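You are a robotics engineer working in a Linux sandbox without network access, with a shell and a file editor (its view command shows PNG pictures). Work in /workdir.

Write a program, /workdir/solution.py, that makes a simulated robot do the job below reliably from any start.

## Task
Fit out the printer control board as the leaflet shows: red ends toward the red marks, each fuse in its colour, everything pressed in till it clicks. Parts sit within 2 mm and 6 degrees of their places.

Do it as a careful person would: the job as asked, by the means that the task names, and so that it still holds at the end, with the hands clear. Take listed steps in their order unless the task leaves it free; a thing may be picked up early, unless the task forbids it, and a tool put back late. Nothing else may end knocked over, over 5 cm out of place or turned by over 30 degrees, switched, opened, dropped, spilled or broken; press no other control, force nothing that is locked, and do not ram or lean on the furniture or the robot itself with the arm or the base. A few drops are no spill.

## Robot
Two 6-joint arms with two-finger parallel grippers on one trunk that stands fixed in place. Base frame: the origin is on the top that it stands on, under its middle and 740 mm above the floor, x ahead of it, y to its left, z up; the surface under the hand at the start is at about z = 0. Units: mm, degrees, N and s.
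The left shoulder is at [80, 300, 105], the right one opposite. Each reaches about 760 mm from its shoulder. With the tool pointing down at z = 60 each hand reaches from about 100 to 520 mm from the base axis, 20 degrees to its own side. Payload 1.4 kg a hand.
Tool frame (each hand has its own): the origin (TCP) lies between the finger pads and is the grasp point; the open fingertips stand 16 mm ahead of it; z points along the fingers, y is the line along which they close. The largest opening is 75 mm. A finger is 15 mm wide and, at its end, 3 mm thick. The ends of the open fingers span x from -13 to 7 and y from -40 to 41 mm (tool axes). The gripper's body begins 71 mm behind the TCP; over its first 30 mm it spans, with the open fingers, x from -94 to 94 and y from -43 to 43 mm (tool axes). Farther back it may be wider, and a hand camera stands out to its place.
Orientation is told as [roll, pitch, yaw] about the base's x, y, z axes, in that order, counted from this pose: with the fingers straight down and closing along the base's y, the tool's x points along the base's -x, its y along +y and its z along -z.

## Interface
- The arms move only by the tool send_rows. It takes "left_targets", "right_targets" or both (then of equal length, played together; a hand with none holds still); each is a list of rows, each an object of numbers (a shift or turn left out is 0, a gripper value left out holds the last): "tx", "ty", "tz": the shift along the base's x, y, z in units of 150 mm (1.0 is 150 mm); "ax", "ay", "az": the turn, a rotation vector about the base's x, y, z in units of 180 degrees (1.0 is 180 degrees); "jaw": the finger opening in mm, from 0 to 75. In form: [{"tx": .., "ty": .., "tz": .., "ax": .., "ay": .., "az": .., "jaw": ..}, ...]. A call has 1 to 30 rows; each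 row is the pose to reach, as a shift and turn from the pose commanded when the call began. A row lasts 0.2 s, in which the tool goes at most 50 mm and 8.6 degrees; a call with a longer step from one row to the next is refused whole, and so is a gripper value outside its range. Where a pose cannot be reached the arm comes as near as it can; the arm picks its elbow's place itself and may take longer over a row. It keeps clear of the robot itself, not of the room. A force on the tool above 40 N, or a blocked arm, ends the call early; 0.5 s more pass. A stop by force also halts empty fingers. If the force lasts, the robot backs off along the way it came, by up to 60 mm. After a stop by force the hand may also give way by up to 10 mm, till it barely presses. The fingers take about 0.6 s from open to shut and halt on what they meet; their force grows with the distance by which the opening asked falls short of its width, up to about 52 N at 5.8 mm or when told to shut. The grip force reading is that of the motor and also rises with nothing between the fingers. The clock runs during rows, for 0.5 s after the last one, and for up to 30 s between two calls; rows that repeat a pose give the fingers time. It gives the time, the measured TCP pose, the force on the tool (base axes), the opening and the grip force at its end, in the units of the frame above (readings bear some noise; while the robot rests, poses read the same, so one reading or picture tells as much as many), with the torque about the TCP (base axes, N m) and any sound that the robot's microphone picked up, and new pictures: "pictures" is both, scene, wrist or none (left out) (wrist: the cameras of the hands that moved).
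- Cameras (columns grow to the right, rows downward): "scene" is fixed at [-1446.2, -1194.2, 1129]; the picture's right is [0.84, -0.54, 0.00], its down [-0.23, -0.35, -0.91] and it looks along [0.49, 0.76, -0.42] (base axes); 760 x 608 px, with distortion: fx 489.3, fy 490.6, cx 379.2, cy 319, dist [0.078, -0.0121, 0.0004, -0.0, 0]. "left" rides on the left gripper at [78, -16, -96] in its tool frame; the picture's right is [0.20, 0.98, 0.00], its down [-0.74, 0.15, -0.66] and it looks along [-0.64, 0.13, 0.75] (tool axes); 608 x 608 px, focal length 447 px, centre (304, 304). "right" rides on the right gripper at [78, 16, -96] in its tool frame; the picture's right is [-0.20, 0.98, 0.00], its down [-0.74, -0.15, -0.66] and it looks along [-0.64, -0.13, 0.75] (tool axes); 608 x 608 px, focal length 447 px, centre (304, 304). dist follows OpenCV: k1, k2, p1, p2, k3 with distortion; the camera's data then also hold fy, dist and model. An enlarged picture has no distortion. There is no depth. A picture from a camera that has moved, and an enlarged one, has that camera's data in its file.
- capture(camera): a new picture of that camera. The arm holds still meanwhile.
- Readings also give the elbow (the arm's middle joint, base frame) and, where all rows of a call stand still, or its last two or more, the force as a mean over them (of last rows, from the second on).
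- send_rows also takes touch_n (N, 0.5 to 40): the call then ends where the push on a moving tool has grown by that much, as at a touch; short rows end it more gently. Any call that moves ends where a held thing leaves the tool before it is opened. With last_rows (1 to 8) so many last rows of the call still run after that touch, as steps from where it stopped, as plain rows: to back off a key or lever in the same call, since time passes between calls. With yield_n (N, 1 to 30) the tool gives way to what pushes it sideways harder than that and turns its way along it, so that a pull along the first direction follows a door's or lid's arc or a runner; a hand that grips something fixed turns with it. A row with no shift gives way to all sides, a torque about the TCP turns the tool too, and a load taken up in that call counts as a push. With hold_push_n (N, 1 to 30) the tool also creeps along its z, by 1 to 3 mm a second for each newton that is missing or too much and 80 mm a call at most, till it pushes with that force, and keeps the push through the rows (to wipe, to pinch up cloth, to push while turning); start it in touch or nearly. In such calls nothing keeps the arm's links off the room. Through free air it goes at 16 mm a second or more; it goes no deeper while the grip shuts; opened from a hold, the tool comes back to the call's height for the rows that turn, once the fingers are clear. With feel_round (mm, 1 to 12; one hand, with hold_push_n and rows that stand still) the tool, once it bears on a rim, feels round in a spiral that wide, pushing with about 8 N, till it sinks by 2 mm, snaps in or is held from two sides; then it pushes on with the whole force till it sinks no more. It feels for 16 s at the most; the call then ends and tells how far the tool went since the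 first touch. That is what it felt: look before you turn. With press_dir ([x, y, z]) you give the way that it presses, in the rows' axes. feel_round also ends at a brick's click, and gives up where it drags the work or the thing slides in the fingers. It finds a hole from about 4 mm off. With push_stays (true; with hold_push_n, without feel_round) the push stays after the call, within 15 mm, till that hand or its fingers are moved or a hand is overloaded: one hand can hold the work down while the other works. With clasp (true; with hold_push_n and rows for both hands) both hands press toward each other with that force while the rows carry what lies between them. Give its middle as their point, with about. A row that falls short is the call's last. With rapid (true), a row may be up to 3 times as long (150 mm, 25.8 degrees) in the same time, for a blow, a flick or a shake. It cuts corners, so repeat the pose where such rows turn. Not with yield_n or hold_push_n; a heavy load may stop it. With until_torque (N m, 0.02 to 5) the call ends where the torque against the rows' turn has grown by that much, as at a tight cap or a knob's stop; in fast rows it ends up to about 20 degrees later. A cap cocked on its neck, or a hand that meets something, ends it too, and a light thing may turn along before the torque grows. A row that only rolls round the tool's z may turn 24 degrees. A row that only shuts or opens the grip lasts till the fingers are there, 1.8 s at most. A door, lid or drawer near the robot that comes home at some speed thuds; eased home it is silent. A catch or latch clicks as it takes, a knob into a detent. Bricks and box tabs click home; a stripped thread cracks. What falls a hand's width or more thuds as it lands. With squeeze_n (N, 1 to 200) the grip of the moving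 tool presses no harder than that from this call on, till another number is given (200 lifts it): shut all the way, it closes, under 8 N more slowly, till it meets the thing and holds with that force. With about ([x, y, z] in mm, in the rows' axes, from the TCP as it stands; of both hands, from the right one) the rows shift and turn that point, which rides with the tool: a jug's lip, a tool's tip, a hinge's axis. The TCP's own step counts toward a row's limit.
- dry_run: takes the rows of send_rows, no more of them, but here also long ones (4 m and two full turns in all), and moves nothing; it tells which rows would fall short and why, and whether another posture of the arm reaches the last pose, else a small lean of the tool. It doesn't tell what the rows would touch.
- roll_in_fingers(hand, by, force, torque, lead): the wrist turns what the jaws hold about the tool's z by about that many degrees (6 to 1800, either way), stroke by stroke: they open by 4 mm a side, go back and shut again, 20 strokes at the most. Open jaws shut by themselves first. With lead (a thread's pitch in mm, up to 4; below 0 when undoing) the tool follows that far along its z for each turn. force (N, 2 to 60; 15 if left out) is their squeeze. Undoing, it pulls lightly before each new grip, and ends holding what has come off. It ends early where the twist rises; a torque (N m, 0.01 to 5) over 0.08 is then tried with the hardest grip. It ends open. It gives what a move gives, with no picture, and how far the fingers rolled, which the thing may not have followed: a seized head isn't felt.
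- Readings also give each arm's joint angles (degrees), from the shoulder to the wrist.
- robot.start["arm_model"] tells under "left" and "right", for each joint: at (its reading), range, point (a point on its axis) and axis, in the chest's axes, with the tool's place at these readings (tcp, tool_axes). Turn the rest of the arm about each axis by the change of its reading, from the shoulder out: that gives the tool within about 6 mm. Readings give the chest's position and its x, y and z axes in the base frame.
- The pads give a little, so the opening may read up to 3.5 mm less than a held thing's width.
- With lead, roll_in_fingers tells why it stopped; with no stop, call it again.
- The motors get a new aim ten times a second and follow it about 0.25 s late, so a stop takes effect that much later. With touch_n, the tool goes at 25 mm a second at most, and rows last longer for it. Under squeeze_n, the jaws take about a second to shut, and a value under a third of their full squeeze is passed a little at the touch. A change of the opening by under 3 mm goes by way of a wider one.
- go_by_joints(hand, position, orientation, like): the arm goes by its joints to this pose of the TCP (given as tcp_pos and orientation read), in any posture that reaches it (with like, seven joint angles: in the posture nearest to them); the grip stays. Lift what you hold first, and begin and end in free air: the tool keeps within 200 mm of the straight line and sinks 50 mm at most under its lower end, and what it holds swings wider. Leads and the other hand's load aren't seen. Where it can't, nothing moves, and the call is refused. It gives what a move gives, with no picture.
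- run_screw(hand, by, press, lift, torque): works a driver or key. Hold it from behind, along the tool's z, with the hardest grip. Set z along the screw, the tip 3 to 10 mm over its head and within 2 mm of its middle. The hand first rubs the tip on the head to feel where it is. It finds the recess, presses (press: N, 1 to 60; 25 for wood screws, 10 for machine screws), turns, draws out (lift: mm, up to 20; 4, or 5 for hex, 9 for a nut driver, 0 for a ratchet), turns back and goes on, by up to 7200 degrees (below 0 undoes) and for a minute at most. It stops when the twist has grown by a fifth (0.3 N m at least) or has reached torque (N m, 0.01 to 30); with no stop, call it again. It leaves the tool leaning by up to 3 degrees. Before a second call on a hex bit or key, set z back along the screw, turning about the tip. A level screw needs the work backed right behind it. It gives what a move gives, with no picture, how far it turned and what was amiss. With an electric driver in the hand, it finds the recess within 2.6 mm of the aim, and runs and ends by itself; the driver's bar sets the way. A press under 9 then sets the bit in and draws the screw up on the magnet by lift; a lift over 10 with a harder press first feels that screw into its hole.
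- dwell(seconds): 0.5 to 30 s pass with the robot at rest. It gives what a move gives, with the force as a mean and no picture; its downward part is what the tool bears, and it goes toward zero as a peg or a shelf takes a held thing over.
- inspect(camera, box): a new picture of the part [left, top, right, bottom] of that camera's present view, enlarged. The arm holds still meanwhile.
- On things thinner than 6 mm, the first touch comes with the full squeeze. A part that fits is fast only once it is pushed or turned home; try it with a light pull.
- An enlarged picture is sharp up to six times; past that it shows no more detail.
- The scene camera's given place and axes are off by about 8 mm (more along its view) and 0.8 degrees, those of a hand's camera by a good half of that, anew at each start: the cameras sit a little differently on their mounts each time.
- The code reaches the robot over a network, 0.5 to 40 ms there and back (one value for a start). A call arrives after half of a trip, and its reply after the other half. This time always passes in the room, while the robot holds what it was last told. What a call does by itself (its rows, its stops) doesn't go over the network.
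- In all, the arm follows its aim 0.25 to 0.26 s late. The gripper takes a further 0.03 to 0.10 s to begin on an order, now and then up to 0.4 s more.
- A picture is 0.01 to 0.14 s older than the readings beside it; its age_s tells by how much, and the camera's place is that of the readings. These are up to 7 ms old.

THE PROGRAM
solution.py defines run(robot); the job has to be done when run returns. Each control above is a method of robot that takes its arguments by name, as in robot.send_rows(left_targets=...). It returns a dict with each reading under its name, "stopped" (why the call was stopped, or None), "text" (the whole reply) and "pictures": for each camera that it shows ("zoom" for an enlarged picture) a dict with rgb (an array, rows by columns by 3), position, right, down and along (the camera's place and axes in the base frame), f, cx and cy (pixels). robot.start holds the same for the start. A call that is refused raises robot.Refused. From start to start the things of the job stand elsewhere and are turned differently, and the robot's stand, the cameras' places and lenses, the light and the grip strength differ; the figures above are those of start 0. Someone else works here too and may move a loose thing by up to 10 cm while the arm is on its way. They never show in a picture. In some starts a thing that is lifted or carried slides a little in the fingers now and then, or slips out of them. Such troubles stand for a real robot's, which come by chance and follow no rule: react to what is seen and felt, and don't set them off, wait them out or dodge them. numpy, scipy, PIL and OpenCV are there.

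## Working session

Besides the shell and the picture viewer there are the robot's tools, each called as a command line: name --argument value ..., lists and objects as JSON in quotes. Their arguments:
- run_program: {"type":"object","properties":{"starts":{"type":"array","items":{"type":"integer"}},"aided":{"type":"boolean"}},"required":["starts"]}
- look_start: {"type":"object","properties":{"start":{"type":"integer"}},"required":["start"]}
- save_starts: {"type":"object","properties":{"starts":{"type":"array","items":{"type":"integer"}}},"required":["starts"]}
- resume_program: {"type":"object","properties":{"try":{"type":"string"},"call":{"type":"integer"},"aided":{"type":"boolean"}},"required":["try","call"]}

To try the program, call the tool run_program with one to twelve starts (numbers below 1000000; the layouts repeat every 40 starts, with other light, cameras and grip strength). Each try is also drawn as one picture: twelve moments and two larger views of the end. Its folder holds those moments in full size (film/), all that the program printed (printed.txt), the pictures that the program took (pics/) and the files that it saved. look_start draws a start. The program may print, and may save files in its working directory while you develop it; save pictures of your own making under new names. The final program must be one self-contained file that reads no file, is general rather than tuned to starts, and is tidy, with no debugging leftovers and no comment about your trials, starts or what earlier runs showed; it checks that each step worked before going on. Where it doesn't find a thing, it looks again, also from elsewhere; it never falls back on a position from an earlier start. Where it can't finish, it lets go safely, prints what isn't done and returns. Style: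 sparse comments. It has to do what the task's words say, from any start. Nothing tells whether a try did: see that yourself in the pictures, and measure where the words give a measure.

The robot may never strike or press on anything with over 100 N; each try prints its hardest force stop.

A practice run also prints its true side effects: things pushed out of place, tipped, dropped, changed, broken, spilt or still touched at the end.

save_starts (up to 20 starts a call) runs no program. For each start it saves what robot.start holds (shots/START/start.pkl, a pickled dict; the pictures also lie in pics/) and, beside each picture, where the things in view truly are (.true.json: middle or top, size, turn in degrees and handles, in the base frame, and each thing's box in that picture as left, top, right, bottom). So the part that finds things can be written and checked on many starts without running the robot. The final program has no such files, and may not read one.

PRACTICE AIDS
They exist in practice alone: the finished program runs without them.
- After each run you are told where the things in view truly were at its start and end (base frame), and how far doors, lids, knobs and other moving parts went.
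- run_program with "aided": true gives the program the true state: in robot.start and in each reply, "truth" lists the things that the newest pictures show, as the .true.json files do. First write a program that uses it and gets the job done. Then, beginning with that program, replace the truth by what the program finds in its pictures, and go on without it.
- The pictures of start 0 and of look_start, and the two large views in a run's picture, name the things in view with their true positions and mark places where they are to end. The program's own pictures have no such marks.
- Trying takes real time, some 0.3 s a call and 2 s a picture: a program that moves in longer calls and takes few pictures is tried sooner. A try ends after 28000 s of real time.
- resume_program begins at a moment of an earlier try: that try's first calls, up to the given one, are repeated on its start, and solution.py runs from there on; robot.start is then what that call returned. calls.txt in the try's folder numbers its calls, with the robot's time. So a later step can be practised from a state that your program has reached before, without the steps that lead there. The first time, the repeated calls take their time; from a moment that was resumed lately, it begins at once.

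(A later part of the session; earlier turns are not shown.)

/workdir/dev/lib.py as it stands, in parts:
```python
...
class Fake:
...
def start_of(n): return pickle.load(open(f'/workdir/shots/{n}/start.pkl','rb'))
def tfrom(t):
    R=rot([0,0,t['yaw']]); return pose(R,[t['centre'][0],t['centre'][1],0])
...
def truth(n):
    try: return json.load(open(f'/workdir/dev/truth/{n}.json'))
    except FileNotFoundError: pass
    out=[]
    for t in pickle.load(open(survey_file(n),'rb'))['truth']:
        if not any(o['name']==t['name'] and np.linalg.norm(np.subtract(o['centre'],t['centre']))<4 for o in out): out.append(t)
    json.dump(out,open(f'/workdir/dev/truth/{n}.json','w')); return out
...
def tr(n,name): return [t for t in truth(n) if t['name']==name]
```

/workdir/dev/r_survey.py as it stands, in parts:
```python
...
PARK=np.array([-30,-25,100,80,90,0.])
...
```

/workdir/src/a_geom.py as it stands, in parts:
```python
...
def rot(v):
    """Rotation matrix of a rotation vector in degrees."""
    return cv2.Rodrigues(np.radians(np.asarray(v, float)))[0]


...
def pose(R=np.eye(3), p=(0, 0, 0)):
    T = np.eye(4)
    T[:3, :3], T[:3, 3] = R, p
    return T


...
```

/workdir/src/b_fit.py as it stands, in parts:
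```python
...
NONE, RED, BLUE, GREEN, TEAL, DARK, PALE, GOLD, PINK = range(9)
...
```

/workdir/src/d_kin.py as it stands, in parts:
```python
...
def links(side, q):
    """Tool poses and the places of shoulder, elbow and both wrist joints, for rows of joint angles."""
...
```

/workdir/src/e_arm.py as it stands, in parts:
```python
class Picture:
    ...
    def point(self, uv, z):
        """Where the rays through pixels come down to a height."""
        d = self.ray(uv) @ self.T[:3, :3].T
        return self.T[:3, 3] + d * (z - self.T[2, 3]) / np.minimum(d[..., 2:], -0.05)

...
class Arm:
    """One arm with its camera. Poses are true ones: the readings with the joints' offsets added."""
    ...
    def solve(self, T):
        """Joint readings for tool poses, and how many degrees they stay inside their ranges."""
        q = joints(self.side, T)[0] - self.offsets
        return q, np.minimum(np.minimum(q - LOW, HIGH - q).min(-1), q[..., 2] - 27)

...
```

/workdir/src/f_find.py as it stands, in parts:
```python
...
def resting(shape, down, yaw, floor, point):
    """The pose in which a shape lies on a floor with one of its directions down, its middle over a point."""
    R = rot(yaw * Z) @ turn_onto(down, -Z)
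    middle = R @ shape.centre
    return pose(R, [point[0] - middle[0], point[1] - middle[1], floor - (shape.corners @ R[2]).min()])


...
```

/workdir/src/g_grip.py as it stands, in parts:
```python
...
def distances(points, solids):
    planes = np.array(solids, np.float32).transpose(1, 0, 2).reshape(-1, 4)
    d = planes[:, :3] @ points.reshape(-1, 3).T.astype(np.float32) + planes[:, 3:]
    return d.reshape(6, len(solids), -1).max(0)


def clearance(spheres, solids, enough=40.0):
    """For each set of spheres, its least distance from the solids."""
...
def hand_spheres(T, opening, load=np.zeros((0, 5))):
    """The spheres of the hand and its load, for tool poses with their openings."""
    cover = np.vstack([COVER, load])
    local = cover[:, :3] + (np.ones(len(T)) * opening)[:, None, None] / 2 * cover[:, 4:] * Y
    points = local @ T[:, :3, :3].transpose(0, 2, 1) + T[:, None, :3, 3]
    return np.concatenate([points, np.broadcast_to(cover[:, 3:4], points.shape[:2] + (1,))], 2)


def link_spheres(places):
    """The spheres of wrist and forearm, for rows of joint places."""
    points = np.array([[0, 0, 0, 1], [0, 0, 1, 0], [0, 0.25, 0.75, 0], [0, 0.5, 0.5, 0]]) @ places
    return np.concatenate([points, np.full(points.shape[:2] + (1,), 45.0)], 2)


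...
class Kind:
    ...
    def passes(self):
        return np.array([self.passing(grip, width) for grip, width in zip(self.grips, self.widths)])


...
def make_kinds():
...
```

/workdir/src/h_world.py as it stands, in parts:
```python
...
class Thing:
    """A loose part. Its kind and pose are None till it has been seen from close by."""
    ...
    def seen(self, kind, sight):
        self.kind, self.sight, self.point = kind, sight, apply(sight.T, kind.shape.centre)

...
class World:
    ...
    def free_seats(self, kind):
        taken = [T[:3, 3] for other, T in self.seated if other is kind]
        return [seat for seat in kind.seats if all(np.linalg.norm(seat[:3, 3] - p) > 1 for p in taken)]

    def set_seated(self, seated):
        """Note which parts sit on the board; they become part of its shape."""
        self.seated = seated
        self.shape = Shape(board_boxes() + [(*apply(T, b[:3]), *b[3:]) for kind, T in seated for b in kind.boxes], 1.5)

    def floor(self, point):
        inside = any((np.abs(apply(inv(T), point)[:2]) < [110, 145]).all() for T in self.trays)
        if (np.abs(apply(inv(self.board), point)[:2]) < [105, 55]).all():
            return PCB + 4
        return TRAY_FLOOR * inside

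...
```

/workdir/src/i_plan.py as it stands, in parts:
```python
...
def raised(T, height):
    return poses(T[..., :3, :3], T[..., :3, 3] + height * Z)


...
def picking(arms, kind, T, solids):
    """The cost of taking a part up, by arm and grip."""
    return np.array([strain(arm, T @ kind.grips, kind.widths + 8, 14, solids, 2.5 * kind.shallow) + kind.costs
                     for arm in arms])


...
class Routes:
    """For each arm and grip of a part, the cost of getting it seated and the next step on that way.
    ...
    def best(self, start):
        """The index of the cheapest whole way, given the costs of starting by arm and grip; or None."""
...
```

```bash
cd /workdir && ls dev && wc -l dev/r_*.py && cat dev/r_base.py dev/r_tol.py && cat dev/ov.py dev/mont.py && python - <<'E'
import json
t=json.load(open('/workdir/dev/truth/0.json'))
for x in t: print({k:v for k,v in x.items() if k!='box'})
E
```

```text
an_err.py
an_err2.py
an_err3.py
cal_board.py
cal_finger.py
cal_finger2.py
cal_parts.py
calib.py
cover.py
geo_run.py
geo_run2.py
kin.py
lib.py
mk.sh
mont.py
ov.py
r_base.py
r_err.py
r_fric.py
r_ho.py
r_mech.py
r_survey.py
r_tol.py
rect.py
sv.py
sv2.py
t_board.py
t_col.py
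t_leaf.py
t_note.py
truth
   86 dev/r_base.py
   37 dev/r_err.py
   13 dev/r_fric.py
   40 dev/r_ho.py
   85 dev/r_mech.py
   15 dev/r_survey.py
   28 dev/r_tol.py
  304 total

import pickle
np.set_printoptions(precision=2,suppress=True,linewidth=180)
LOG=open('log.txt','w')
def log(*a): print(*a,file=LOG,flush=True)
N=[0]
def overlay(items,pic,name):
    im=pic.rgb[...,::-1].copy()
    for shape,T in items:
        m=match_edges(shape,T,pic,3,True)
        if m:
            for p,w,o in zip(pic.project(apply(T,m['points'])),m['weight'],m['offset']):
                cv2.circle(im,tuple((p*16).astype(int).tolist()),12,(0,255,255) if w>0 and abs(o)<1.5 else (255,0,255),-1,cv2.LINE_AA,4)
    N[0]+=1; cv2.imwrite('o%03d_%s.png'%(N[0],name),im)
def hide(pic,shape,T):
    import copy; p=copy.copy(pic); p.hidden=pic.hidden|cv2.dilate((draw(shape,T,pic.project,(608,608))>0).astype(np.uint8),np.ones((5,5))); return p
def locate(arm,shape,guess,slack,turns=(0,),pics=None,name='x'):
    c=apply(guess,shape.centre); cam=arm.T@arm.mount
    pics=pics or [arm.zoom(c,shape.radius+slack)]; pic=pics[0]
    p=apply(inv(cam),c); k=pic.f/p[2]
    half=(shape.radius+slack)*k; size=160 if shape.radius<50 else 260
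    pa=Patch(pic,pic.project(p),half,size); sl=max(2,int(slack*k*pa.scale))
    sc,q,T=max((pa.slide(shape,inv(cam)@turned(guess,rot([0,0,a]),c),sl) for a in turns),key=lambda x:x[0])
    T,f,info=fit(shape,T,[(p,np.eye(4)) for p in pics],(4,3,2,1.5,1) if shape.radius>50 else (2,1.5,1,.6),(.5,.3))
    overlay([(shape,T)],pics[-1],name)
    T=cam@T; log(name,'share %.2f found %.2f'%(q,f),T[:3,3],rotvec(T[:3,:3]),'sd',np.sqrt(np.diag(np.linalg.inv(info+1e-6*np.eye(6)))))
    return T
def rep(arm,tag):
    r=arm.reply; log(tag,'t',r['clock'],arm.T[:3,3],'F',arm.force,'w',arm.opening,r[arm.name+'_grip_force'],r['stopped'],'|',' / '.join(l for l in r['text'].split('\n') if not l.startswith(('left','right','clock','chest','head','truth'))) [:400])
BOARD=Shape(board_boxes(),1.5); DRIVER=Shape(driver_boxes(),.7)
def setup(robot,hands=('left',)):
    A={}
    for h in hands:
        a=Arm(robot,h); pics=[Picture(robot.start['pictures'][h])]
        a.line(shifted(a.T,[-60,0,20]))
        for q in ([0,-5,80,85,90,0],[-20,-5,80,85,90,30]):
            a.swing([np.array(q,float)]); pics.append(a.look())
        a.given_mount,n=find_mount(pics,a.given_mount,a.opening); log(h,n,a.given_mount[:3,3])
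        a.offsets=np.array(dict(left=[.37,-.96,1.06,-.8,.42,1.83],right=[-.98,.3,0,1.25,-.68,-.15])[h]); a.skew=np.array(dict(left=[-.27,-.1,-.19],right=[-.25,.06,-.14])[h])
        A[h]=a
    return A
def goto(a,T,**k):
    ax=np.cross(unit(T[:3,3]-[60,300*a.side,0]),Z)
    for t in range(0,40,2):
        q,m=a.solve(turned(T,rot(ax*t),T[:3,3]))
        if m>2: break
    assert m>0,(q,m); a.swing([q],**k)
def settle(a,T,tol=.4,n=4):
    for i in range(n):
        if gap(a.T,T)[0]<tol: break
        a.line(T)
    log('  settle',i,T[:3,3]-a.T[:3,3],gap(a.T,T)[1])
def pick(a,shape,P,G,w,name):
    goto(a,shifted(P@G,[0,0,65]),jaw=w+16)
    P=locate(a,shape,P,12,(-4,0,4),name=name)
    a.line(shifted(P@G,[0,0,18])); P=locate(a,shape,P,4,name=name); settle(a,shifted(P@G,[0,0,14]))
    a.line(P@G,step=7); settle(a,P@G); P=locate(a,shape,P,3,name=name); log('grasp err',(inv(P)@a.T)[:3,3]-G[:3,3])
    a.jaws(0); rep(a,'shut'); H=inv(a.T)@P
    a.line(shifted(a.T,[0,0,70])); rep(a,'lifted')
    return inv(a.T)@locate(a,shape,a.T@H,3,name='held')
def see(a,shape,H,B,seat):
    w=a.look(); z=a.zoom(apply(B@seat,[0,0,12]),30)
    H=inv(a.T)@locate(a,shape,a.T@H,2,pics=[z],name='held'); Tl=inv(a.mount)@H
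    B=locate(a,BOARD,B,6,pics=[hide(w,shape,Tl),hide(z,shape,Tl)],name='board')
    E=inv(B@seat)@a.T@H; log('   part in seat',E[:3,3],rotvec(E[:3,:3]),'H',H[:3,3])
    return H,B
def insert(a,shape,H,B,seat,depth,off=(0,0,0)):
    goto(a,shifted(B@seat@inv(H),[0,0,45])); B=locate(a,BOARD,B,15,(-2,0,2),pics=[hide(a.look(),shape,inv(a.mount)@H)],name='board')
    at=lambda z:B@seat@pose(p=np.add(off,[0,0,z]))@inv(H)
    a.line(at(depth+6)); H,B=see(a,shape,H,B,seat); settle(a,at(depth+2)); H,B=see(a,shape,H,B,seat); settle(a,at(depth+1.5))
    return H,B
TERM=Shape(terminal_boxes(),.7); MOD=Shape(module_boxes(),.7); BRIDGE=Shape(bridge_boxes(),2)
def best(a,P,S,Gs):
    return max(Gs,key=lambda G:min(a.solve(P@G)[1],a.solve(S@G)[1],a.solve(shifted(S@G,[0,0,45]))[1]))
def trial(a,shape,H,B,seat,depth,offs):
    H,B=insert(a,shape,H,B,seat,depth,offs[0][:3])
    for o in offs:
        at=lambda z:B@seat@pose(rot([0,0,o[3]]),np.add(o[:3],[0,0,z]))@inv(H)
        a.line(at(depth+2)); settle(a,at(depth+2)); log('OFFSET',o); H,B=see(a,shape,H,B,seat)
        a.line(shifted(a.T,[0,0,-depth-12]),step=4,touch_n=10); rep(a,'down'); snap='heard' in a.reply['text']
        H,B=see(a,shape,H,B,seat)
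        if snap: break
        a.line(shifted(a.T,[0,0,10])); rep(a,'up10')
    a.line(shifted(a.T,[0,0,2])); rep(a,'up2')
    a.jaws(a.opening+10); rep(a,'open'); a.line(shifted(a.T,[0,0,30])); rep(a,'up 30')
    a.line(shifted(a.T,[0,0,30]))
TERM=Shape(terminal_boxes(),.7); MOD=Shape(module_boxes(),.7); BRIDGE=Shape(bridge_boxes(),2)
def best(a,P,S,Gs):
    return max(Gs,key=lambda G:min(a.solve(P@G)[1],a.solve(S@G)[1],a.solve(shifted(S@G,[0,0,45]))[1]))
def trial(a,shape,H,B,seat,depth,offs):
    H,B=insert(a,shape,H,B,seat,depth,offs[0][:3])
    for o in offs:
        at=lambda z:B@seat@pose(rot([0,0,o[3]]),np.add(o[:3],[0,0,z]))@inv(H)
        a.line(at(depth+2)); settle(a,at(depth+2)); log('OFFSET',o); H,B=see(a,shape,H,B,seat)
        a.line(shifted(a.T,[0,0,-depth-12]),step=4,touch_n=10); rep(a,'down'); snap='heard' in a.reply['text']
        H,B=see(a,shape,H,B,seat)
        if snap: break
        a.line(shifted(a.T,[0,0,10])); rep(a,'up10')
    a.line(shifted(a.T,[0,0,2])); rep(a,'up2')
    a.jaws(a.opening+10); rep(a,'open'); a.line(shifted(a.T,[0,0,30])); rep(a,'up 30')
    a.line(shifted(a.T,[0,0,30]))
def run(robot):
    A=setup(robot,('left','right')); a=A['left']; B=pose(rot([0,0,-2]),[347,66,0])
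    A['right'].swing([np.array([-30,-20,100,80,90,0.])])
    for k,(P,offs) in enumerate([(pose(rot([0,0,124]),[401,357,6]),[(x,0,0,0) for x in (3,2.3,1.7,1.1,0)]),(pose(rot([0,0,-31]),[407,178,0]),[(0,x,0,0) for x in (3,2.3,1.7,1.1,0)]),(pose(rot([0,0,98]),[461,245,6]),[(0,0,0,x) for x in (14,10,6,0)])]):
        seat=pose(p=[33*(k-2),22,PCB+2.5])
        G=best(a,P,B@seat,[pose(rot([0,0,s])@DOWN,[0,-1,11.5+16]) for s in (90,-90)])
        trial(a,DRIVER,pick(a,DRIVER,P,G,10,'driver'),B,seat,6,offs)
    a.swing([np.array([-30,-20,100,80,90,0.])]); a=A['right']
    a.swing([np.array([10,-10,100,80,90,0.])])
    for x,P,offs in [(-8,pose(rot([0,0,158]),[272,-81,0]),[(x,0,0,0) for x in (3,2.3,1.7,1.1,0)]),(31,pose(rot([0,0,149]),[272,-240,6]),[(0,x,0,0) for x in (3,2.3,1.7,1.1,0)])]:
        seat=pose(rot([0,0,180]),[x,-30,PCB+.5])
        G=best(a,P,B@seat,[pose(rot([0,0,s])@DOWN,[0,0,13+16]) for s in (0,180)])
        trial(a,TERM,pick(a,TERM,P,G,13,'term'),B,seat,8,offs)
def overlay(pic,items,up=1):
    im=cv2.resize(pic.rgb[...,::-1],None,fx=up,fy=up,interpolation=cv2.INTER_CUBIC).copy()
    for shape,T in items:
        e=shape.edges(pic.back@T,pic)
        if len(e[0]):
            for p in (pic.pixel(apply(T,e[0]))+.5)*up-.5:
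                cv2.circle(im,tuple((p*16).astype(int).tolist()),12,(0,255,255),-1,cv2.LINE_AA,4)
    return im
import sys, cv2, numpy as np
def mont(files,out,cols=3,size=None,flip=False):
    ims=[cv2.imread(f) if isinstance(f,str) else f for f in files]
    if size: ims=[cv2.resize(i,(size,int(size*i.shape[0]/i.shape[1])),interpolation=cv2.INTER_AREA) for i in ims]
    if flip: ims=[i[::-1,::-1].copy() for i in ims]
    h=max(i.shape[0] for i in ims); w=max(i.shape[1] for i in ims)
    rows=(len(ims)+cols-1)//cols
    M=np.zeros((rows*h,cols*w,3),np.uint8)
    for k,i in enumerate(ims):
        r,c=divmod(k,cols); M[r*h:r*h+i.shape[0],c*w:c*w+i.shape[1]]=i
        if isinstance(files[k],str): cv2.putText(M,files[k].split('/')[-1][:-4],(c*w+3,r*h+14),0,0.45,(0,255,255),1)
    cv2.imwrite(out,M)
if __name__=='__main__':
    a=sys.argv[1:]
    mont(a[4:],a[0],int(a[1]),int(a[2]),a[3]=='1')
{'name': 'control board', 'centre': [347.0, 66.0, 25.0], 'size': [215.0, 115.0, 51.0], 'yaw': -2.0, 'tilt': 0, 'foot_top_z': [0.0, 51.0]}
{'name': 'stepper driver', 'centre': [407.0, 178.0, 11.0], 'size': [15.0, 21.0, 22.0], 'yaw': -31.0, 'tilt': 0, 'foot_top_z': [0.0, 22.0]}
{'name': 'stepper driver', 'centre': [461.0, 245.0, 17.0], 'size': [15.0, 21.0, 22.0], 'yaw': 98.0, 'tilt': 0, 'foot_top_z': [6.0, 28.0]}
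{'name': 'stepper driver', 'centre': [401.0, 357.0, 17.0], 'size': [15.0, 21.0, 22.0], 'yaw': 124.0, 'tilt': 0, 'foot_top_z': [6.0, 28.0]}
{'name': 'terminal block', 'centre': [272.0, -81.0, 12.0], 'size': [20.0, 13.0, 23.0], 'yaw': 158.0, 'tilt': 0, 'foot_top_z': [0.0, 23.0]}
{'name': 'fan bridge', 'centre': [418.0, -288.0, 25.0], 'size': [206.0, 44.0, 44.0], 'yaw': -127.0, 'tilt': 2, 'foot_top_z': [0.0, 50.0]}
{'name': 'driver tray', 'centre': [368.0, 338.0, 7.0], 'size': [290.0, 220.0, 13.0], 'yaw': -91.0, 'tilt': 0, 'foot_top_z': [0.0, 13.0]}
{'name': 'fuse tray', 'centre': [346.0, -257.0, 7.0], 'size': [290.0, 220.0, 13.0], 'yaw': -85.0, 'tilt': 0, 'foot_top_z': [0.0, 13.0]}
{'name': 'control board leaflet', 'centre': [616.0, 105.0, 133.0], 'size': [420.0, 193.0, 265.0], 'yaw': -95.0, 'tilt': 0, 'foot_top_z': [0.0, 265.0]}
{'name': 'label feeder', 'centre': [319.0, -660.0, 38.0], 'size': [120.0, 118.0, 75.0], 'yaw': -90.0, 'tilt': 0, 'foot_top_z': [0.0, 75.0]}
{'name': 'shipping label', 'centre': [286.0, -660.0, 75.0], 'size': [91.0, 100.0, 0.0], 'yaw': -90.0, 'tilt': 0, 'foot_top_z': [74.0, 76.0]}
{'name': 'cable clip packet', 'centre': [148.0, -625.0, 13.0], 'size': [56.0, 40.0, 26.0], 'yaw': -86.0, 'tilt': 0, 'foot_top_z': [0.0, 26.0]}
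{'name': 'stepper driver', 'centre': [293.0, 252.0, 17.0], 'size': [15.0, 21.0, 22.0], 'yaw': 161.0, 'tilt': 0, 'foot_top_z': [6.0, 28.0]}
{'name': 'stepper driver', 'centre': [168.0, 224.0, 11.0], 'size': [15.0, 21.0, 22.0], 'yaw': -128.0, 'tilt': 0, 'foot_top_z': [0.0, 22.0]}
{'name': 'blue fuse', 'centre': [171.0, -15.0, 2.0], 'size': [5.0, 19.0, 19.0], 'yaw': -26.0, 'tilt': 86, 'foot_top_z': [-1.0, 6.0]}
{'name': 'printed pulley', 'centre': [48.0, -630.0, 13.0], 'size': [44.0, 44.0, 26.0], 'yaw': -90.0, 'tilt': 0, 'foot_top_z': [0.0, 26.0]}
{'name': 'printed house', 'centre': [148.0, -720.0, 20.0], 'size': [46.0, 34.0, 40.0], 'yaw': -96.0, 'tilt': 0, 'foot_top_z': [0.0, 40.0]}
{'name': 'printed cube', 'centre': [48.0, -720.0, 18.0], 'size': [35.0, 35.0, 35.0], 'yaw': -82.0, 'tilt': 0, 'foot_top_z': [0.0, 35.0]}
{'name': 'red fuse', 'centre': [394.0, -65.0, 2.0], 'size': [5.0, 19.0, 19.0], 'yaw': -139.0, 'tilt': 86, 'foot_top_z': [-1.0, 6.0]}
{'name': 'wireless module', 'centre': [343.0, -128.0, 13.0], 'size': [22.0, 27.0, 14.0], 'yaw': -96.0, 'tilt': 0, 'foot_top_z': [6.0, 21.0]}
{'name': 'cloth tray', 'centre': [388.0, 775.0, 13.0], 'size': [200.0, 200.0, 25.0], 'yaw': -90.0, 'tilt': 0, 'foot_top_z': [0.0, 25.0]}
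{'name': 'green wiping cloth', 'centre': [106.0, 782.0, 23.0], 'corners': [[67.0, 887.0, 2.0], [89.0, 700.0, 45.0], [171.0, 703.0, 1.0], [107.0, 877.0, 8.0]], 'top_z': 69.0, 'own_corners': [[67.0, 887.0, 2.0], [71.0, 799.0, 1.0], [171.0, 703.0, 1.0], [78.0, 828.0, 24.0]], 'lies_open': 0.18}
{'name': 'terminal block', 'centre': [272.0, -240.0, 18.0], 'size': [20.0, 13.0, 23.0], 'yaw': -31.0, 'tilt': 0, 'foot_top_z': [6.0, 29.0]}
```

View /workdir/start0/pics/000_scene.png

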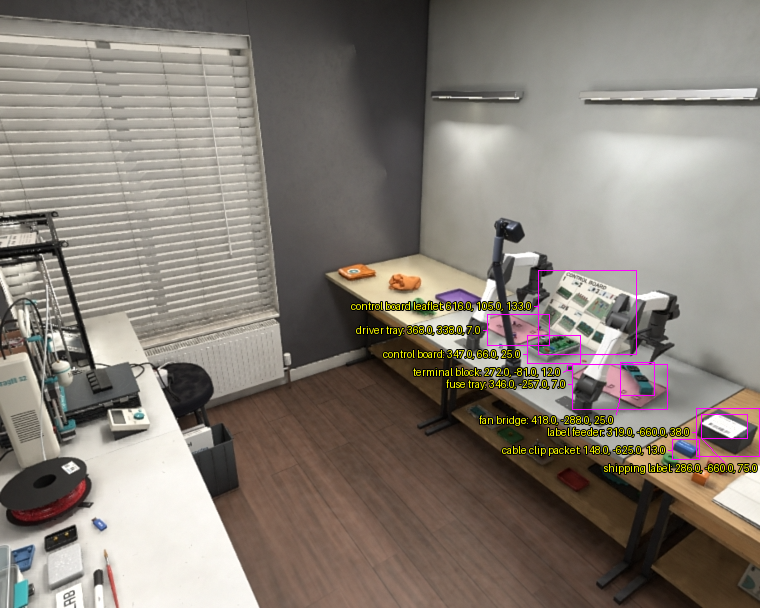

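```bash
cd /workdir/dev && cat > t_plan.py <<'E'
from lib import *
kinds=make_kinds(); K={k.name:k for k in kinds}
import os
if os.path.exists('/tmp/passes.pkl') and os.path.getmtime('/tmp/passes.pkl')>os.path.getmtime('/workdir/src/g_grip.py'):
    for k,p in zip(kinds,pickle.load(open('/tmp/passes.pkl','rb'))): k.__dict__['passes']=p
else: pickle.dump([k.passes for k in kinds],open('/tmp/passes.pkl','wb'))
def world_of(n):
    w=World(); w.board=tfrom(tr(n,'control board')[0])
    l=tr(n,'control board leaflet')[0]; R=rot([0,0,l['yaw']+90]); w.leaflet=pose(R,np.array([*l['centre'][:2],0])-R@[96,0,0])
    w.trays=[pose(rot([0,0,t['yaw']+90]),[*t['centre'][:2],0]) for nm in('driver tray','fuse tray') for t in tr(n,nm)]
    for k in kinds:
        for t in tr(n,k.name):
            down=-Z if t['tilt']<45 else k.rests[min(1,len(k.rests)-1)]
            T=resting(k.shape,down,t['yaw'],max(t['foot_top_z'][0],0) if not k.large else t['foot_top_z'][1]-44,t['centre'])
            th=Thing(None,[k.colour]); th.seen(k,Sight(T,None,1)); w.things.append(th)
    return w
def arms_of(n):
    s=start_of(0); A=[Arm(Fake(s),h) for h in('left','right')]
    for a in A: a.angles=PARK.copy()
    return A
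if __name__=='__main__':
  for n in map(int,sys.argv[1:]):
    w=world_of(n); A=arms_of(n); out=[]; t0=time.time()
    for k in kinds:
        for th in [t for t in w.things if t.kind is k]:
            solids=w.solids(th); R=Routes(w,A,k,solids); st=picking(A,k,th.sight.T,solids)
            b=R.best(st)
            if b is None: out.append(f'{k.name[:3]}:NONE(pick {np.isfinite(st).sum()} seat {np.isfinite(R.value).sum()}) at {th.point[:2].round()}'); seat=w.free_seats(k)[0]
            else:
                out.append(f'{k.name[:3]}:{"LR"[b[0]]}{R.steps[b][0][:3]}{(st+R.value)[b]:.0f}'); seat=R.steps[b][1] if R.steps[b][0]=='seat' else w.free_seats(k)[0]
            w.things.remove(th); w.set_seated(w.seated+[(k,seat)])
    print(n,'%.0fs'%(time.time()-t0),' '.join(out),flush=True)
E
time python t_plan.py 0 1 2
```

```text
0 4s ste:Lsea0 ste:Lsea0 ste:Lsea0 ste:Lsea0 ste:Lsea1 blu:Rpas7 red:Lpas8 ter:Lsea0 ter:Rsea0 wir:Lsea2 fan:Rsea1
1 11s ste:Lsea0 ste:Lsea0 ste:Lsea0 ste:Lsea1 ste:Lsea0 blu:Lpas8 red:Rpas7 ter:Rput4 ter:Lsea0 wir:Lsea1 fan:Rput4
2 8s ste:Lsea0 ste:Lput5 ste:Lsea0 ste:Lsea0 ste:Lsea0 blu:Rpas7 red:Rput17 ter:Rsea1 ter:Rsea0 wir:Lsea1 fan:Rsea0
real	1m8.158s
user	1m40.942s
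sys	0m2.691s
```

```bash
cd /workdir/dev && export OMP_NUM_THREADS=1 OPENBLAS_NUM_THREADS=1 && (python t_plan.py $(seq 3 21) > /tmp/p1.txt & python t_plan.py $(seq 22 39) > /tmp/p2.txt; wait); cat /tmp/p1.txt /tmp/p2.txt
```

```text
3 6s ste:Lsea0 ste:Lsea0 ste:Lsea0 ste:Lsea0 ste:Rsea0 blu:Rpas10 red:Rput18 ter:Rsea0 ter:Rsea0 wir:Rsea3 fan:Rsea0
4 9s ste:Lsea0 ste:Lsea0 ste:Lsea0 ste:Lsea0 ste:NONE(pick 0 seat 492) at [614. 422.] blu:Lpas7 red:Rpas10 ter:Lsea0 ter:Rsea1 wir:Lsea1 fan:Lsea1
5 5s ste:Lsea0 ste:Lsea0 ste:Lsea0 ste:Lsea0 ste:Lsea0 blu:Lpas7 red:Lpas8 ter:Rsea0 ter:Rsea0 wir:Rsea1 fan:Rsea0
6 10s ste:Lput6 ste:Lsea0 ste:Lsea0 ste:Lsea1 ste:Lsea0 blu:NONE(pick 0 seat 518) at [ 359. -266.] red:Rpas8 ter:Lsea0 ter:Lsea0 wir:Rsea2 fan:Lsea0
7 5s ste:Lsea1 ste:Lsea1 ste:Rsea2 ste:Rsea0 ste:Rsea0 blu:Rput14 red:Rpas9 ter:Rsea0 ter:Rsea0 wir:Rsea1 fan:Rsea0
8 6s ste:Lsea0 ste:Lsea0 ste:Lsea0 ste:Lsea1 ste:Rsea0 blu:Rpas7 red:Rpas7 ter:Rsea0 ter:Lsea1 wir:Rsea2 fan:Rsea0
9 9s ste:Rsea1 ste:NONE(pick 0 seat 504) at [245. 295.] ste:Lsea0 ste:Lsea0 ste:Lsea1 blu:Lpas7 red:Rpas8 ter:Rsea0 ter:Rsea1 wir:Rsea1 fan:Rsea0
10 5s ste:Lsea0 ste:Lsea1 ste:Lsea3 ste:Lsea0 ste:Lsea3 blu:Lput13 red:Lput12 ter:Lsea0 ter:Lsea0 wir:Rsea1 fan:Rsea1
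11 5s ste:Lsea4 ste:Lsea1 ste:Lsea1 ste:Lsea0 ste:Lsea3 blu:Lpas7 red:Lpas10 ter:Rsea0 ter:Rsea0 wir:Rsea1 fan:Rsea0
12 5s ste:Lsea0 ste:Lsea1 ste:Lsea0 ste:Lsea0 ste:Lsea0 blu:Rput20 red:Rpas7 ter:Rsea0 ter:Rsea0 wir:Rsea1 fan:Rsea0
13 5s ste:Lsea0 ste:Lsea0 ste:Lsea0 ste:Lsea0 ste:Lsea0 blu:Rpas10 red:NONE(pick 0 seat 516) at [ 226. -235.] ter:Rsea0 ter:Rsea0 wir:Rsea1 fan:Rsea0
14 13s ste:Lput6 ste:Lsea3 ste:Lput18 ste:Lsea0 ste:NONE(pick 0 seat 492) at [285. 453.] blu:NONE(pick 0 seat 516) at [ 207. -130.] red:Rpas7 ter:Rsea0 ter:Rsea0 wir:Rsea1 fan:Rsea0
15 5s ste:Lsea0 ste:Lsea1 ste:Lsea0 ste:Lsea1 ste:Lsea0 blu:Rpas10 red:Lput12 ter:Rsea4 ter:Rsea1 wir:Rsea1 fan:Lsea0
16 5s ste:Lsea0 ste:Lsea3 ste:Lsea0 ste:Lsea3 ste:Lsea0 blu:Rpas9 red:Rput12 ter:Rsea1 ter:Rsea2 wir:Rsea1 fan:Rput4
17 9s ste:Rsea0 ste:Lsea1 ste:Rsea0 ste:Rsea1 ste:Lput6 blu:Rpas8 red:Rpas10 ter:Rsea0 ter:Rsea0 wir:Rsea1 fan:Rsea0
18 5s ste:Lsea3 ste:Lsea0 ste:Rsea1 ste:Lsea3 ste:Lsea0 blu:Lpas7 red:Lsea6 ter:Rsea0 ter:Rsea0 wir:Rsea1 fan:Rsea0
19 6s ste:Lsea0 ste:Lsea0 ste:Lsea0 ste:Lsea0 ste:Lsea0 blu:Rpas7 red:Rpas7 ter:Lsea0 ter:Lsea0 wir:Rsea1 fan:Rsea0
20 6s ste:Lsea0 ste:Rsea0 ste:Lsea0 ste:Lsea0 ste:Lsea0 blu:Lpas12 red:Rpas7 ter:Rsea1 ter:Lsea0 wir:Lsea1 fan:Rsea0
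21 8s ste:Lsea0 ste:Lsea0 ste:Lsea0 ste:NONE(pick 0 seat 504) at [202. 421.] ste:Lsea0 blu:Rpas7 red:Lpas8 ter:Rsea1 ter:Rsea0 wir:Lsea1 fan:Rsea0
22 7s ste:Lsea0 ste:Lsea0 ste:Lsea0 ste:Lsea3 ste:Lput4 blu:Rpas7 red:Lsea0 ter:Lsea1 ter:Rsea1 wir:Rsea1 fan:Lsea1
23 6s ste:Lsea0 ste:Lsea3 ste:Rsea0 ste:Lsea3 ste:Lsea3 blu:Lput19 red:Rpas7 ter:Lsea4 ter:Lsea0 wir:Rsea1 fan:Rsea0
24 5s ste:Lsea0 ste:Lsea0 ste:Rsea0 ste:Lsea1 ste:Lsea0 blu:Rput14 red:Rpas7 ter:Lsea0 ter:Rsea1 wir:Rsea1 fan:Rsea0
25 5s ste:Lsea0 ste:Lsea0 ste:Lsea0 ste:Lsea3 ste:Lsea0 blu:Rpas8 red:Lpas7 ter:Rsea0 ter:Rsea0 wir:Lsea1 fan:Rsea0
26 8s ste:Lsea1 ste:Lsea0 ste:Lsea3 ste:Lsea4 ste:Lsea4 blu:Rpas10 red:NONE(pick 0 seat 524) at [338. -78.] ter:Rsea0 ter:Rpas7 wir:Rsea1 fan:Lsea0
27 6s ste:Lsea0 ste:Lsea0 ste:Lsea0 ste:Lsea0 ste:Lsea3 blu:Rpas7 red:Rpas7 ter:Rsea0 ter:Rsea1 wir:Rsea2 fan:Rsea1
28 8s ste:Lsea0 ste:Lsea0 ste:Lsea0 ste:Lsea3 ste:Lsea0 blu:Rpas7 red:Rput18 ter:Rsea1 ter:Rsea1 wir:Lsea1 fan:Lsea0
29 5s ste:Lsea0 ste:Rsea0 ste:Lsea0 ste:Lsea3 ste:Lsea0 blu:Rpas10 red:Rpas7 ter:Lsea0 ter:Lsea0 wir:Rsea1 fan:Rsea0
30 5s ste:Lsea0 ste:Lsea0 ste:Lsea0 ste:Lsea0 ste:Lsea0 blu:Lpas10 red:Rpas11 ter:Lsea0 ter:Rsea0 wir:Rsea1 fan:Rput4
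31 8s ste:Lsea0 ste:Lsea0 ste:Lsea0 ste:Lsea3 ste:NONE(pick 0 seat 492) at [387. 520.] blu:Rput14 red:Lpas7 ter:Lsea0 ter:Rsea0 wir:Rsea1 fan:Rsea0
32 6s ste:Lsea0 ste:Lsea0 ste:Lsea0 ste:Lsea0 ste:Lsea0 blu:Rpas7 red:Lpas10 ter:Lsea0 ter:Lsea1 wir:Rput5 fan:Lsea1
33 6s ste:Lsea0 ste:Lsea0 ste:Lsea0 ste:Rsea0 ste:Lsea0 blu:Rpas7 red:Rput15 ter:Rsea0 ter:Rsea0 wir:Rsea1 fan:Rsea0
34 9s ste:NONE(pick 0 seat 498) at [576. 357.] ste:Lsea0 ste:Lsea0 ste:Lsea0 ste:Lsea0 blu:Lpas10 red:Rpas7 ter:Lsea0 ter:Lsea0 wir:Lput6 fan:Rput4
35 6s ste:Lsea3 ste:Lsea0 ste:Lsea0 ste:Lsea0 ste:Lsea0 blu:Rpas7 red:Rpas7 ter:Lsea0 ter:Rsea1 wir:Rput5 fan:Rsea1
36 11s ste:Lsea0 ste:Lsea0 ste:Lsea3 ste:NONE(pick 0 seat 492) at [396. 508.] ste:Lsea0 blu:Rpas8 red:NONE(pick 0 seat 500) at [ 244. -370.] ter:Rsea1 ter:Lsea0 wir:Rsea1 fan:Rsea1
37 4s ste:Lsea0 ste:Lsea0 ste:Lsea0 ste:Lsea0 ste:Lsea1 blu:Rpas10 red:Rsea3 ter:Lsea0 ter:Rsea0 wir:Rsea1 fan:Rsea0
38 7s ste:Lsea0 ste:Lsea3 ste:Lsea0 ste:NONE(pick 0 seat 492) at [272. 202.] ste:Lsea0 blu:Rpas7 red:Rpas7 ter:Rsea0 ter:Rsea0 wir:Rsea1 fan:Rsea0
39 7s ste:Lsea0 ste:Lsea3 ste:Lput6 ste:Lsea0 ste:Lsea3 blu:Rpas12 red:Rpas10 ter:Rsea1 ter:Lsea0 wir:Rsea1 fan:Lsea0
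```

```bash
cd /workdir/dev && export OMP_NUM_THREADS=1 OPENBLAS_NUM_THREADS=1 && cat > t_plan2.py <<'E'
from t_plan import *
for n,xy in [(4,(614,422)),(6,(359,-266)),(9,(245,295)),(13,(226,-235)),(14,(285,453)),(14,(207,-130)),(21,(202,421)),(26,(338,-78)),(31,(387,520)),(34,(576,357)),(36,(396,508)),(36,(244,-370)),(38,(272,202))]:
    w=world_of(n); A=arms_of(n); th=min(w.things,key=lambda t:np.linalg.norm(t.point[:2]-xy)); k=th.kind
    t=min([t for t in truth(n) if t['name']==k.name],key=lambda t:np.linalg.norm(np.array(t['centre'][:2])-xy))
    solids=w.solids(th); T=th.sight.T@k.grips; out=[]
    for a in A:
        kk=np.flatnonzero((T[:,2,2]<-.6)&(np.abs(T[:,2,1])<.65)); q,m=a.solve(T[kk]); m=np.minimum(m,a.solve(raised(T[kk],14))[1]); ok=m>1.5
        s=''
        if ok.any():
            hs=np.hstack([hand_spheres(raised(T,np.reshape(2.5*k.shallow,(-1,1)))[kk[ok]],k.widths[kk[ok]]+8),link_spheres(links(a.side,q[ok])[1])])
            fr=clearance(hs,solids,5); j=fr.argmax(); d=distances(hs[j,:,:3],solids)-hs[j,:,3]; s=f'free {fr[j]:.1f} solid {d.min(1).argmin()}/{len(solids)} sph {d.min(0).argmin()} {hs[j,d.min(0).argmin()].round()}'
        out.append(f'{a.name[0]} n{len(kk)} reach{ok.sum()} m{m.max():.1f} {s}')
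    print(n,k.name,t['centre'],t['tilt'],t['foot_top_z'],'floor',w.floor(th.point),'|'.join(out))
E
python t_plan2.py
```

```text
4 stepper driver [614.0, 422.0, 11.0] 0 [0.0, 22.0] floor 0.0 l n80 reach10 m44.8 free -6.6 solid 1/70 sph 140 [601. 387. 137.   4.]|r n80 reach0 m-13.2 
6 blue fuse [359.0, -266.0, 8.0] 86 [5.0, 12.0] floor 6.0 l n58 reach1 m25.2 free -2.3 solid 28/70 sph 170 [ 277. -152.   37.   28.]|r n58 reach30 m45.9 free -1.0 solid 24/70 sph 17 [ 346. -275.   12.    0.]
9 stepper driver [245.0, 295.0, 8.0] 91 [0.0, 16.0] floor 0.0 l n46 reach27 m33.4 free -0.2 solid 11/70 sph 5 [261. 291.   6.   0.]|r n46 reach2 m30.7 free -7.5 solid 12/70 sph 170 [261. 156.  33.  28.]
13 red fuse [226.0, -235.0, 2.0] 86 [-1.0, 6.0] floor 0.0 l n58 reach3 m61.2 free -3.1 solid 22/70 sph 31 [ 239. -224.    9.    0.]|r n58 reach34 m34.1 free -2.3 solid 22/70 sph 23 [ 239. -248.    9.    0.]
14 stepper driver [285.0, 453.0, 8.0] 91 [0.0, 16.0] floor 0.0 l n46 reach26 m42.8 free -0.2 solid 11/70 sph 0 [291. 437.   6.   0.]|r n46 reach0 m-13.2 
14 blue fuse [207.0, -130.0, 2.0] 86 [-1.0, 6.0] floor 0.0 l n58 reach37 m66.5 free -2.7 solid 25/70 sph 1 [ 215. -143.    7.    0.]|r n58 reach32 m40.1 free -2.5 solid 25/70 sph 10 [ 194. -141.    5.    0.]
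21 stepper driver [202.0, 421.0, 8.0] 91 [0.0, 16.0] floor 0.0 l n46 reach34 m34.0 free -0.2 solid 11/70 sph 0 [219. 424.   6.   0.]|r n46 reach0 m-13.2 
26 red fuse [338.0, -78.0, 2.0] 86 [-1.0, 6.0] floor 0.0 l n58 reach19 m64.0 free -3.0 solid 25/70 sph 25 [350. -91.  10.   0.]|r n58 reach35 m55.2 free -1.1 solid 25/70 sph 25 [351. -89.   9.   0.]
31 stepper driver [387.0, 520.0, 8.0] 91 [0.0, 16.0] floor 0.0 l n46 reach19 m57.8 free -0.2 solid 11/70 sph 0 [391. 504.   6.   0.]|r n46 reach0 m-13.2 
34 stepper driver [576.0, 357.0, 11.0] 0 [0.0, 22.0] floor 0.0 l n80 reach21 m72.4 free -25.4 solid 1/70 sph 158 [551. 325. 132.  22.]|r n80 reach0 m-13.2 
36 stepper driver [396.0, 508.0, 8.0] 91 [0.0, 16.0] floor 0.0 l n46 reach21 m54.2 free -0.2 solid 11/70 sph 2 [396. 492.   6.   0.]|r n46 reach0 m-13.2 
36 red fuse [244.0, -370.0, 8.0] 86 [5.0, 12.0] floor 6.0 l n58 reach0 m-13.2 |r n58 reach42 m35.1 free -2.1 solid 22/70 sph 1 [ 230. -365.   11.    0.]
38 stepper driver [272.0, 202.0, 8.0] 91 [0.0, 16.0] floor 0.0 l n46 reach28 m42.1 free -0.2 solid 11/70 sph 5 [276. 218.   6.   0.]|r n46 reach11 m64.1 free -0.2 solid 11/70 sph 0 [272. 218.   6.   0.]
```

```bash
cd /workdir && df -h . | tail -1; du -sh runs; ls runs | tail -3; ls runs/026_start39 runs/026_start39/pics | head -30; head -8 runs/026_start39/calls.txt; cat runs/026_start39/pics/$(ls runs/026_start39/pics | grep json | grep -v true | tail -1); cat dev/r_ho.py dev/t_note.py; grep -h "heard\|stopped" runs/0[12]*_start0/log.txt | cut -c1-260 | head -12
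```

```text
/dev/vda        252G  3.4G   78G   5% /
1.8G	runs
026_start37
026_start38
026_start39
runs/026_start39:
calls.txt
film
film.png
pics
printed.txt
solution.py
survey.pkl

runs/026_start39/pics:
000_left.json
000_left.png
000_right.json
000_right.png
000_scene.json
000_scene.png
005_left.json
005_left.png
007_left.json
007_left.png
009_left.json
009_left.png
011_left.json
011_left.png
014_left.json
014_left.png
016_left.json
016_left.png
018_left.json
018_left.png
1 1.8 s send_rows
2 3.5 s send_rows
3 6.5 s send_rows
4 6.5 s capture
5 7.5 s send_rows
6 7.5 s capture
7 8.9 s send_rows
8 8.9 s capture
{"position": [355.0, -435.0, 396.3], "right": [-0.9949, -0.1011, 0.0008], "down": [-0.1008, 0.9918, -0.0781], "along": [0.0072, -0.0778, -0.997], "f": 447.3, "cx": 304.0, "cy": 304.0, "age_s": 0.055}FB=Shape(fuse_boxes(BLUE),.6); FR=Shape(fuse_boxes(RED),.6)
def run(robot):
    A=setup(robot,('left','right')); a,b=A['left'],A['right']; B=pose(rot([0,0,-2]),[347,66,0]); rng=np.random.default_rng(0)
    b.swing([np.array([-10,-20,100,80,90,0.])])
    sh=FR; c=np.array([394,-65,2.3]); G1=pose(frame(Z,Y,-X),[14.9,0,6.4]); a,b=b,a; b.swing([np.array([-10,-20,100,80,90,0.])])
    for i in range(3):
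        goto(a,pose(DOWN,c+[0,0,120]),jaw=35); w=a.look(); cam=a.T@a.mount
        n,lab,st,ce=cv2.connectedComponentsWithStats((w.maps[...,RED]>.5).astype(np.uint8)); best=[]
        for k in range(1,n):
            d=cam[:3,:3]@w.ray(ce[k]); p=cam[:3,3]+d*(3-cam[2,3])/d[2]
            if st[k,4]>250 and abs(apply(inv(B),p)[1])>60: best.append(p)
        c=min(best,key=lambda p:np.linalg.norm(p-c)); log('c',c); goto(a,pose(DOWN,c+[0,0,80]))
        R=rot([0,0,-139])@rot([0,-86,0]); P=locate(a,sh,pose(R,c-R@sh.centre),15,range(0,360,10),name='fuse')
        if a.solve(P@G1)[1]<3:
            G1=pose(frame(-Z,-Y,-X),[14.9,0,14]); log('reverse grasp')
        goto(a,shifted(P@G1,[0,0,30])); z=a.zoom(apply(P,sh.centre),14)
        if z.maps[...,RED].mean()>.1: break
    H=pick(a,sh,P,G1,14,'fuse'); log('H',inv(H)[:3,3])
    seat=pose(p=[-78,-27,PCB+2])
    G2s=[pose(rot([0,0,s])@DOWN,[0,0,29.5]) for s in (90,-90)]
    best=(-99,)
    for G2 in G2s:
        N_=20000; F=np.tile(np.eye(4),(N_,1,1)); F[:,:3,:3]=Rotation.random(N_,random_state=1).as_matrix(); F[:,:3,3]=rng.uniform([300,-60,150],[400,60,220],(N_,3))
        Ta,Tb=F@inv(H),F@G2; m=np.minimum(np.minimum(a.solve(Ta)[1],b.solve(Tb)[1]),b.solve(Tb@pose(p=[0,0,-60]))[1])
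        m[(Ta[:,2,2]>-.1)|(Tb[:,2,2]>-.1)]=-99
        k=m.argmax(); log(m[k],F[k],a.solve(Ta[k]),b.solve(Tb[k]))
        if m[k]>best[0]: best=(m[k],F[k],G2)
    _,F,G2=best
    a.line(shifted(a.T,[0,0,40])); goto(a,F@inv(H)); F=a.T@H
    goto(b,F@G2@pose(p=[0,0,-60]),jaw=22); rep(b,'near')
    a.look(); P=locate(b,sh,F,10,name='air')
    b.line(P@G2@pose(p=[0,0,-20])); rep(b,'20'); P=locate(b,sh,P,4,name='air')
    b.line(P@G2@pose(p=[0,0,-8])); rep(b,'8'); P=locate(b,sh,P,3,name='air'); settle(b,P@G2@pose(p=[0,0,-8]))
    b.line(P@G2,step=5); rep(b,'0'); settle(b,P@G2); P=locate(b,sh,P,3,name='air'); log((inv(P)@b.T)[:3,3]); a.look(); b.look(); robot.capture(camera='scene')
    b.jaws(0); rep(b,'shut'); H=inv(b.T)@P
    a.jaws(32); a.line(a.T@pose(p=[0,0,-50])); rep(a,'back')
    H=inv(b.T)@locate(b,sh,b.T@H,3,name='held'); log(inv(H)[:3,3],rotvec(inv(H)[:3,:3]@G2[:3,:3].T))
    a.swing([np.array([-10,-20,100,80,90,0.])])
    seat=max([seat,seat@pose(rot([0,0,180]))],key=lambda s:b.solve(shifted(B@s@inv(H),[0,0,45]))[1])
    trial(b,sh,H,B,seat,6.5,[(3,0,0,0),(2,0,0,0),(0,3,0,0),(0,2,0,0),(1.2,0,0,0),(0,0,0,0)])
from lib import *
for n in map(int,sys.argv[1:]):
    A,pics,B=load_cal(n); w=World(); w.board=B; w.leaflet=spot_leaflet(pics); t0=time.time(); w.trays=spot_trays(pics); w.note(pics)
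    P=[t for t in truth(n) if t['name'] in KIND]; used=set(); out=[]
    for t in P:
        c=[x for x in w.things if (TEAL in x.colours)==(t['name']=='fan bridge')]
        k=min(c,key=lambda x:np.linalg.norm((x.point-t['centre'])[:2])); d=np.linalg.norm((k.point-t['centre'])[:2]); used.add(id(k))
        need={'stepper driver':BLUE,'red fuse':RED,'blue fuse':BLUE,'terminal block':GREEN,'wireless module':RED,'fan bridge':TEAL}[t['name']]
        if d>(50 if need==TEAL else 28) or need not in k.colours: out.append('MISS %s %d %s'%(t['name'],d,k.colours))
    for x in w.things:
        if id(x) not in used:
            t=min(truth(n),key=lambda t:np.linalg.norm((x.point-t['centre'])[:2])); out.append('%s:%s/%d'%(''.join(map(str,x.colours)),t['name'].split()[-1][:6],np.linalg.norm((x.point-t['centre'])[:2])))
    print(n,' '.join(out))
step 7 t 33.9 [281.13  88.39  69.29] F [1.  0.5 0. ] w 9.4 51.5 None | left joints allow a turn about the tool's z of: [70.0, -170.0] / heard: snap
hold t 74.8 [314.39  86.29  68.1 ] F [ 1.1 -1.8 15.6] w 9.0 51.9 None | left joints allow a turn about the tool's z of: [70.0, -170.0] / heard: snap
heard: snap
down t 43.8 [285.32  88.96  69.05] F [-1.8  0.7  0.1] w 9.2 51.8 stopped in row 5 (left hand): the force on the tool changed by as much as was asked; the commanded pose now lies on the row's line, as far along as the tool got | stopped in row 5 (left hand): th
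down t 51.1 [284.03  90.25  75.4 ] F [-2.4  2.9  0.3] w 9.2 52.3 stopped in row 3 (left hand): the force on the tool changed by as much as was asked; the commanded pose now lies on the row's line, as far along as the tool got | stopped in row 3 (left hand): th
down t 58.4 [283.63  89.28  74.89] F [-1.7  1.8 -0.2] w 9.2 51.9 stopped in row 3 (left hand): the force on the tool changed by as much as was asked; the commanded pose now lies on the row's line, as far along as the tool got | stopped in row 3 (left hand): th
down t 63.3 [283.03  89.67  75.49] F [-3.3  3.8 -0.2] w 9.2 51.5 stopped in row 3 (left hand): the force on the tool changed by as much as was asked; the commanded pose now lies on the row's line, as far along as the tool got | stopped in row 3 (left hand): th
down t 70.8 [281.33  88.49  69.2 ] F [-1.4  3.9 -1.7] w 9.2 51.5 stopped in row 5 (left hand): the force on the tool changed by as much as was asked; the commanded pose now lies on the row's line, as far along as the tool got | heard: snap / stopped in row 5 (
down t 96.6 [314.    91.69  76.73] F [-2.9  2.9 -0.2] w 9.4 52.2 stopped in row 3 (left hand): the force on the tool changed by as much as was asked; the commanded pose now lies on the row's line, as far along as the tool got | stopped in row 3 (left hand): th
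down t 103.9 [314.2   90.37  76.56] F [-4.   3.3 -0.9] w 9.4 52.0 stopped in row 3 (left hand): the force on the tool changed by as much as was asked; the commanded pose now lies on the row's line, as far along as the tool got | stopped in row 3 (left hand): t
down t 111.4 [313.8   89.99  77.04] F [-3.7  3.  -0.3] w 9.4 52.4 stopped in row 3 (left hand): the force on the tool changed by as much as was asked; the commanded pose now lies on the row's line, as far along as the tool got | stopped in row 3 (left hand): t
down t 119.1 [314.78  87.77  71.18] F [-1.  -0.1  0. ] w 9.4 51.7 stopped in row 5 (left hand): the force on the tool changed by as much as was asked; the commanded pose now lies on the row's line, as far along as the tool got | heard: snap / stopped in row 5 
```

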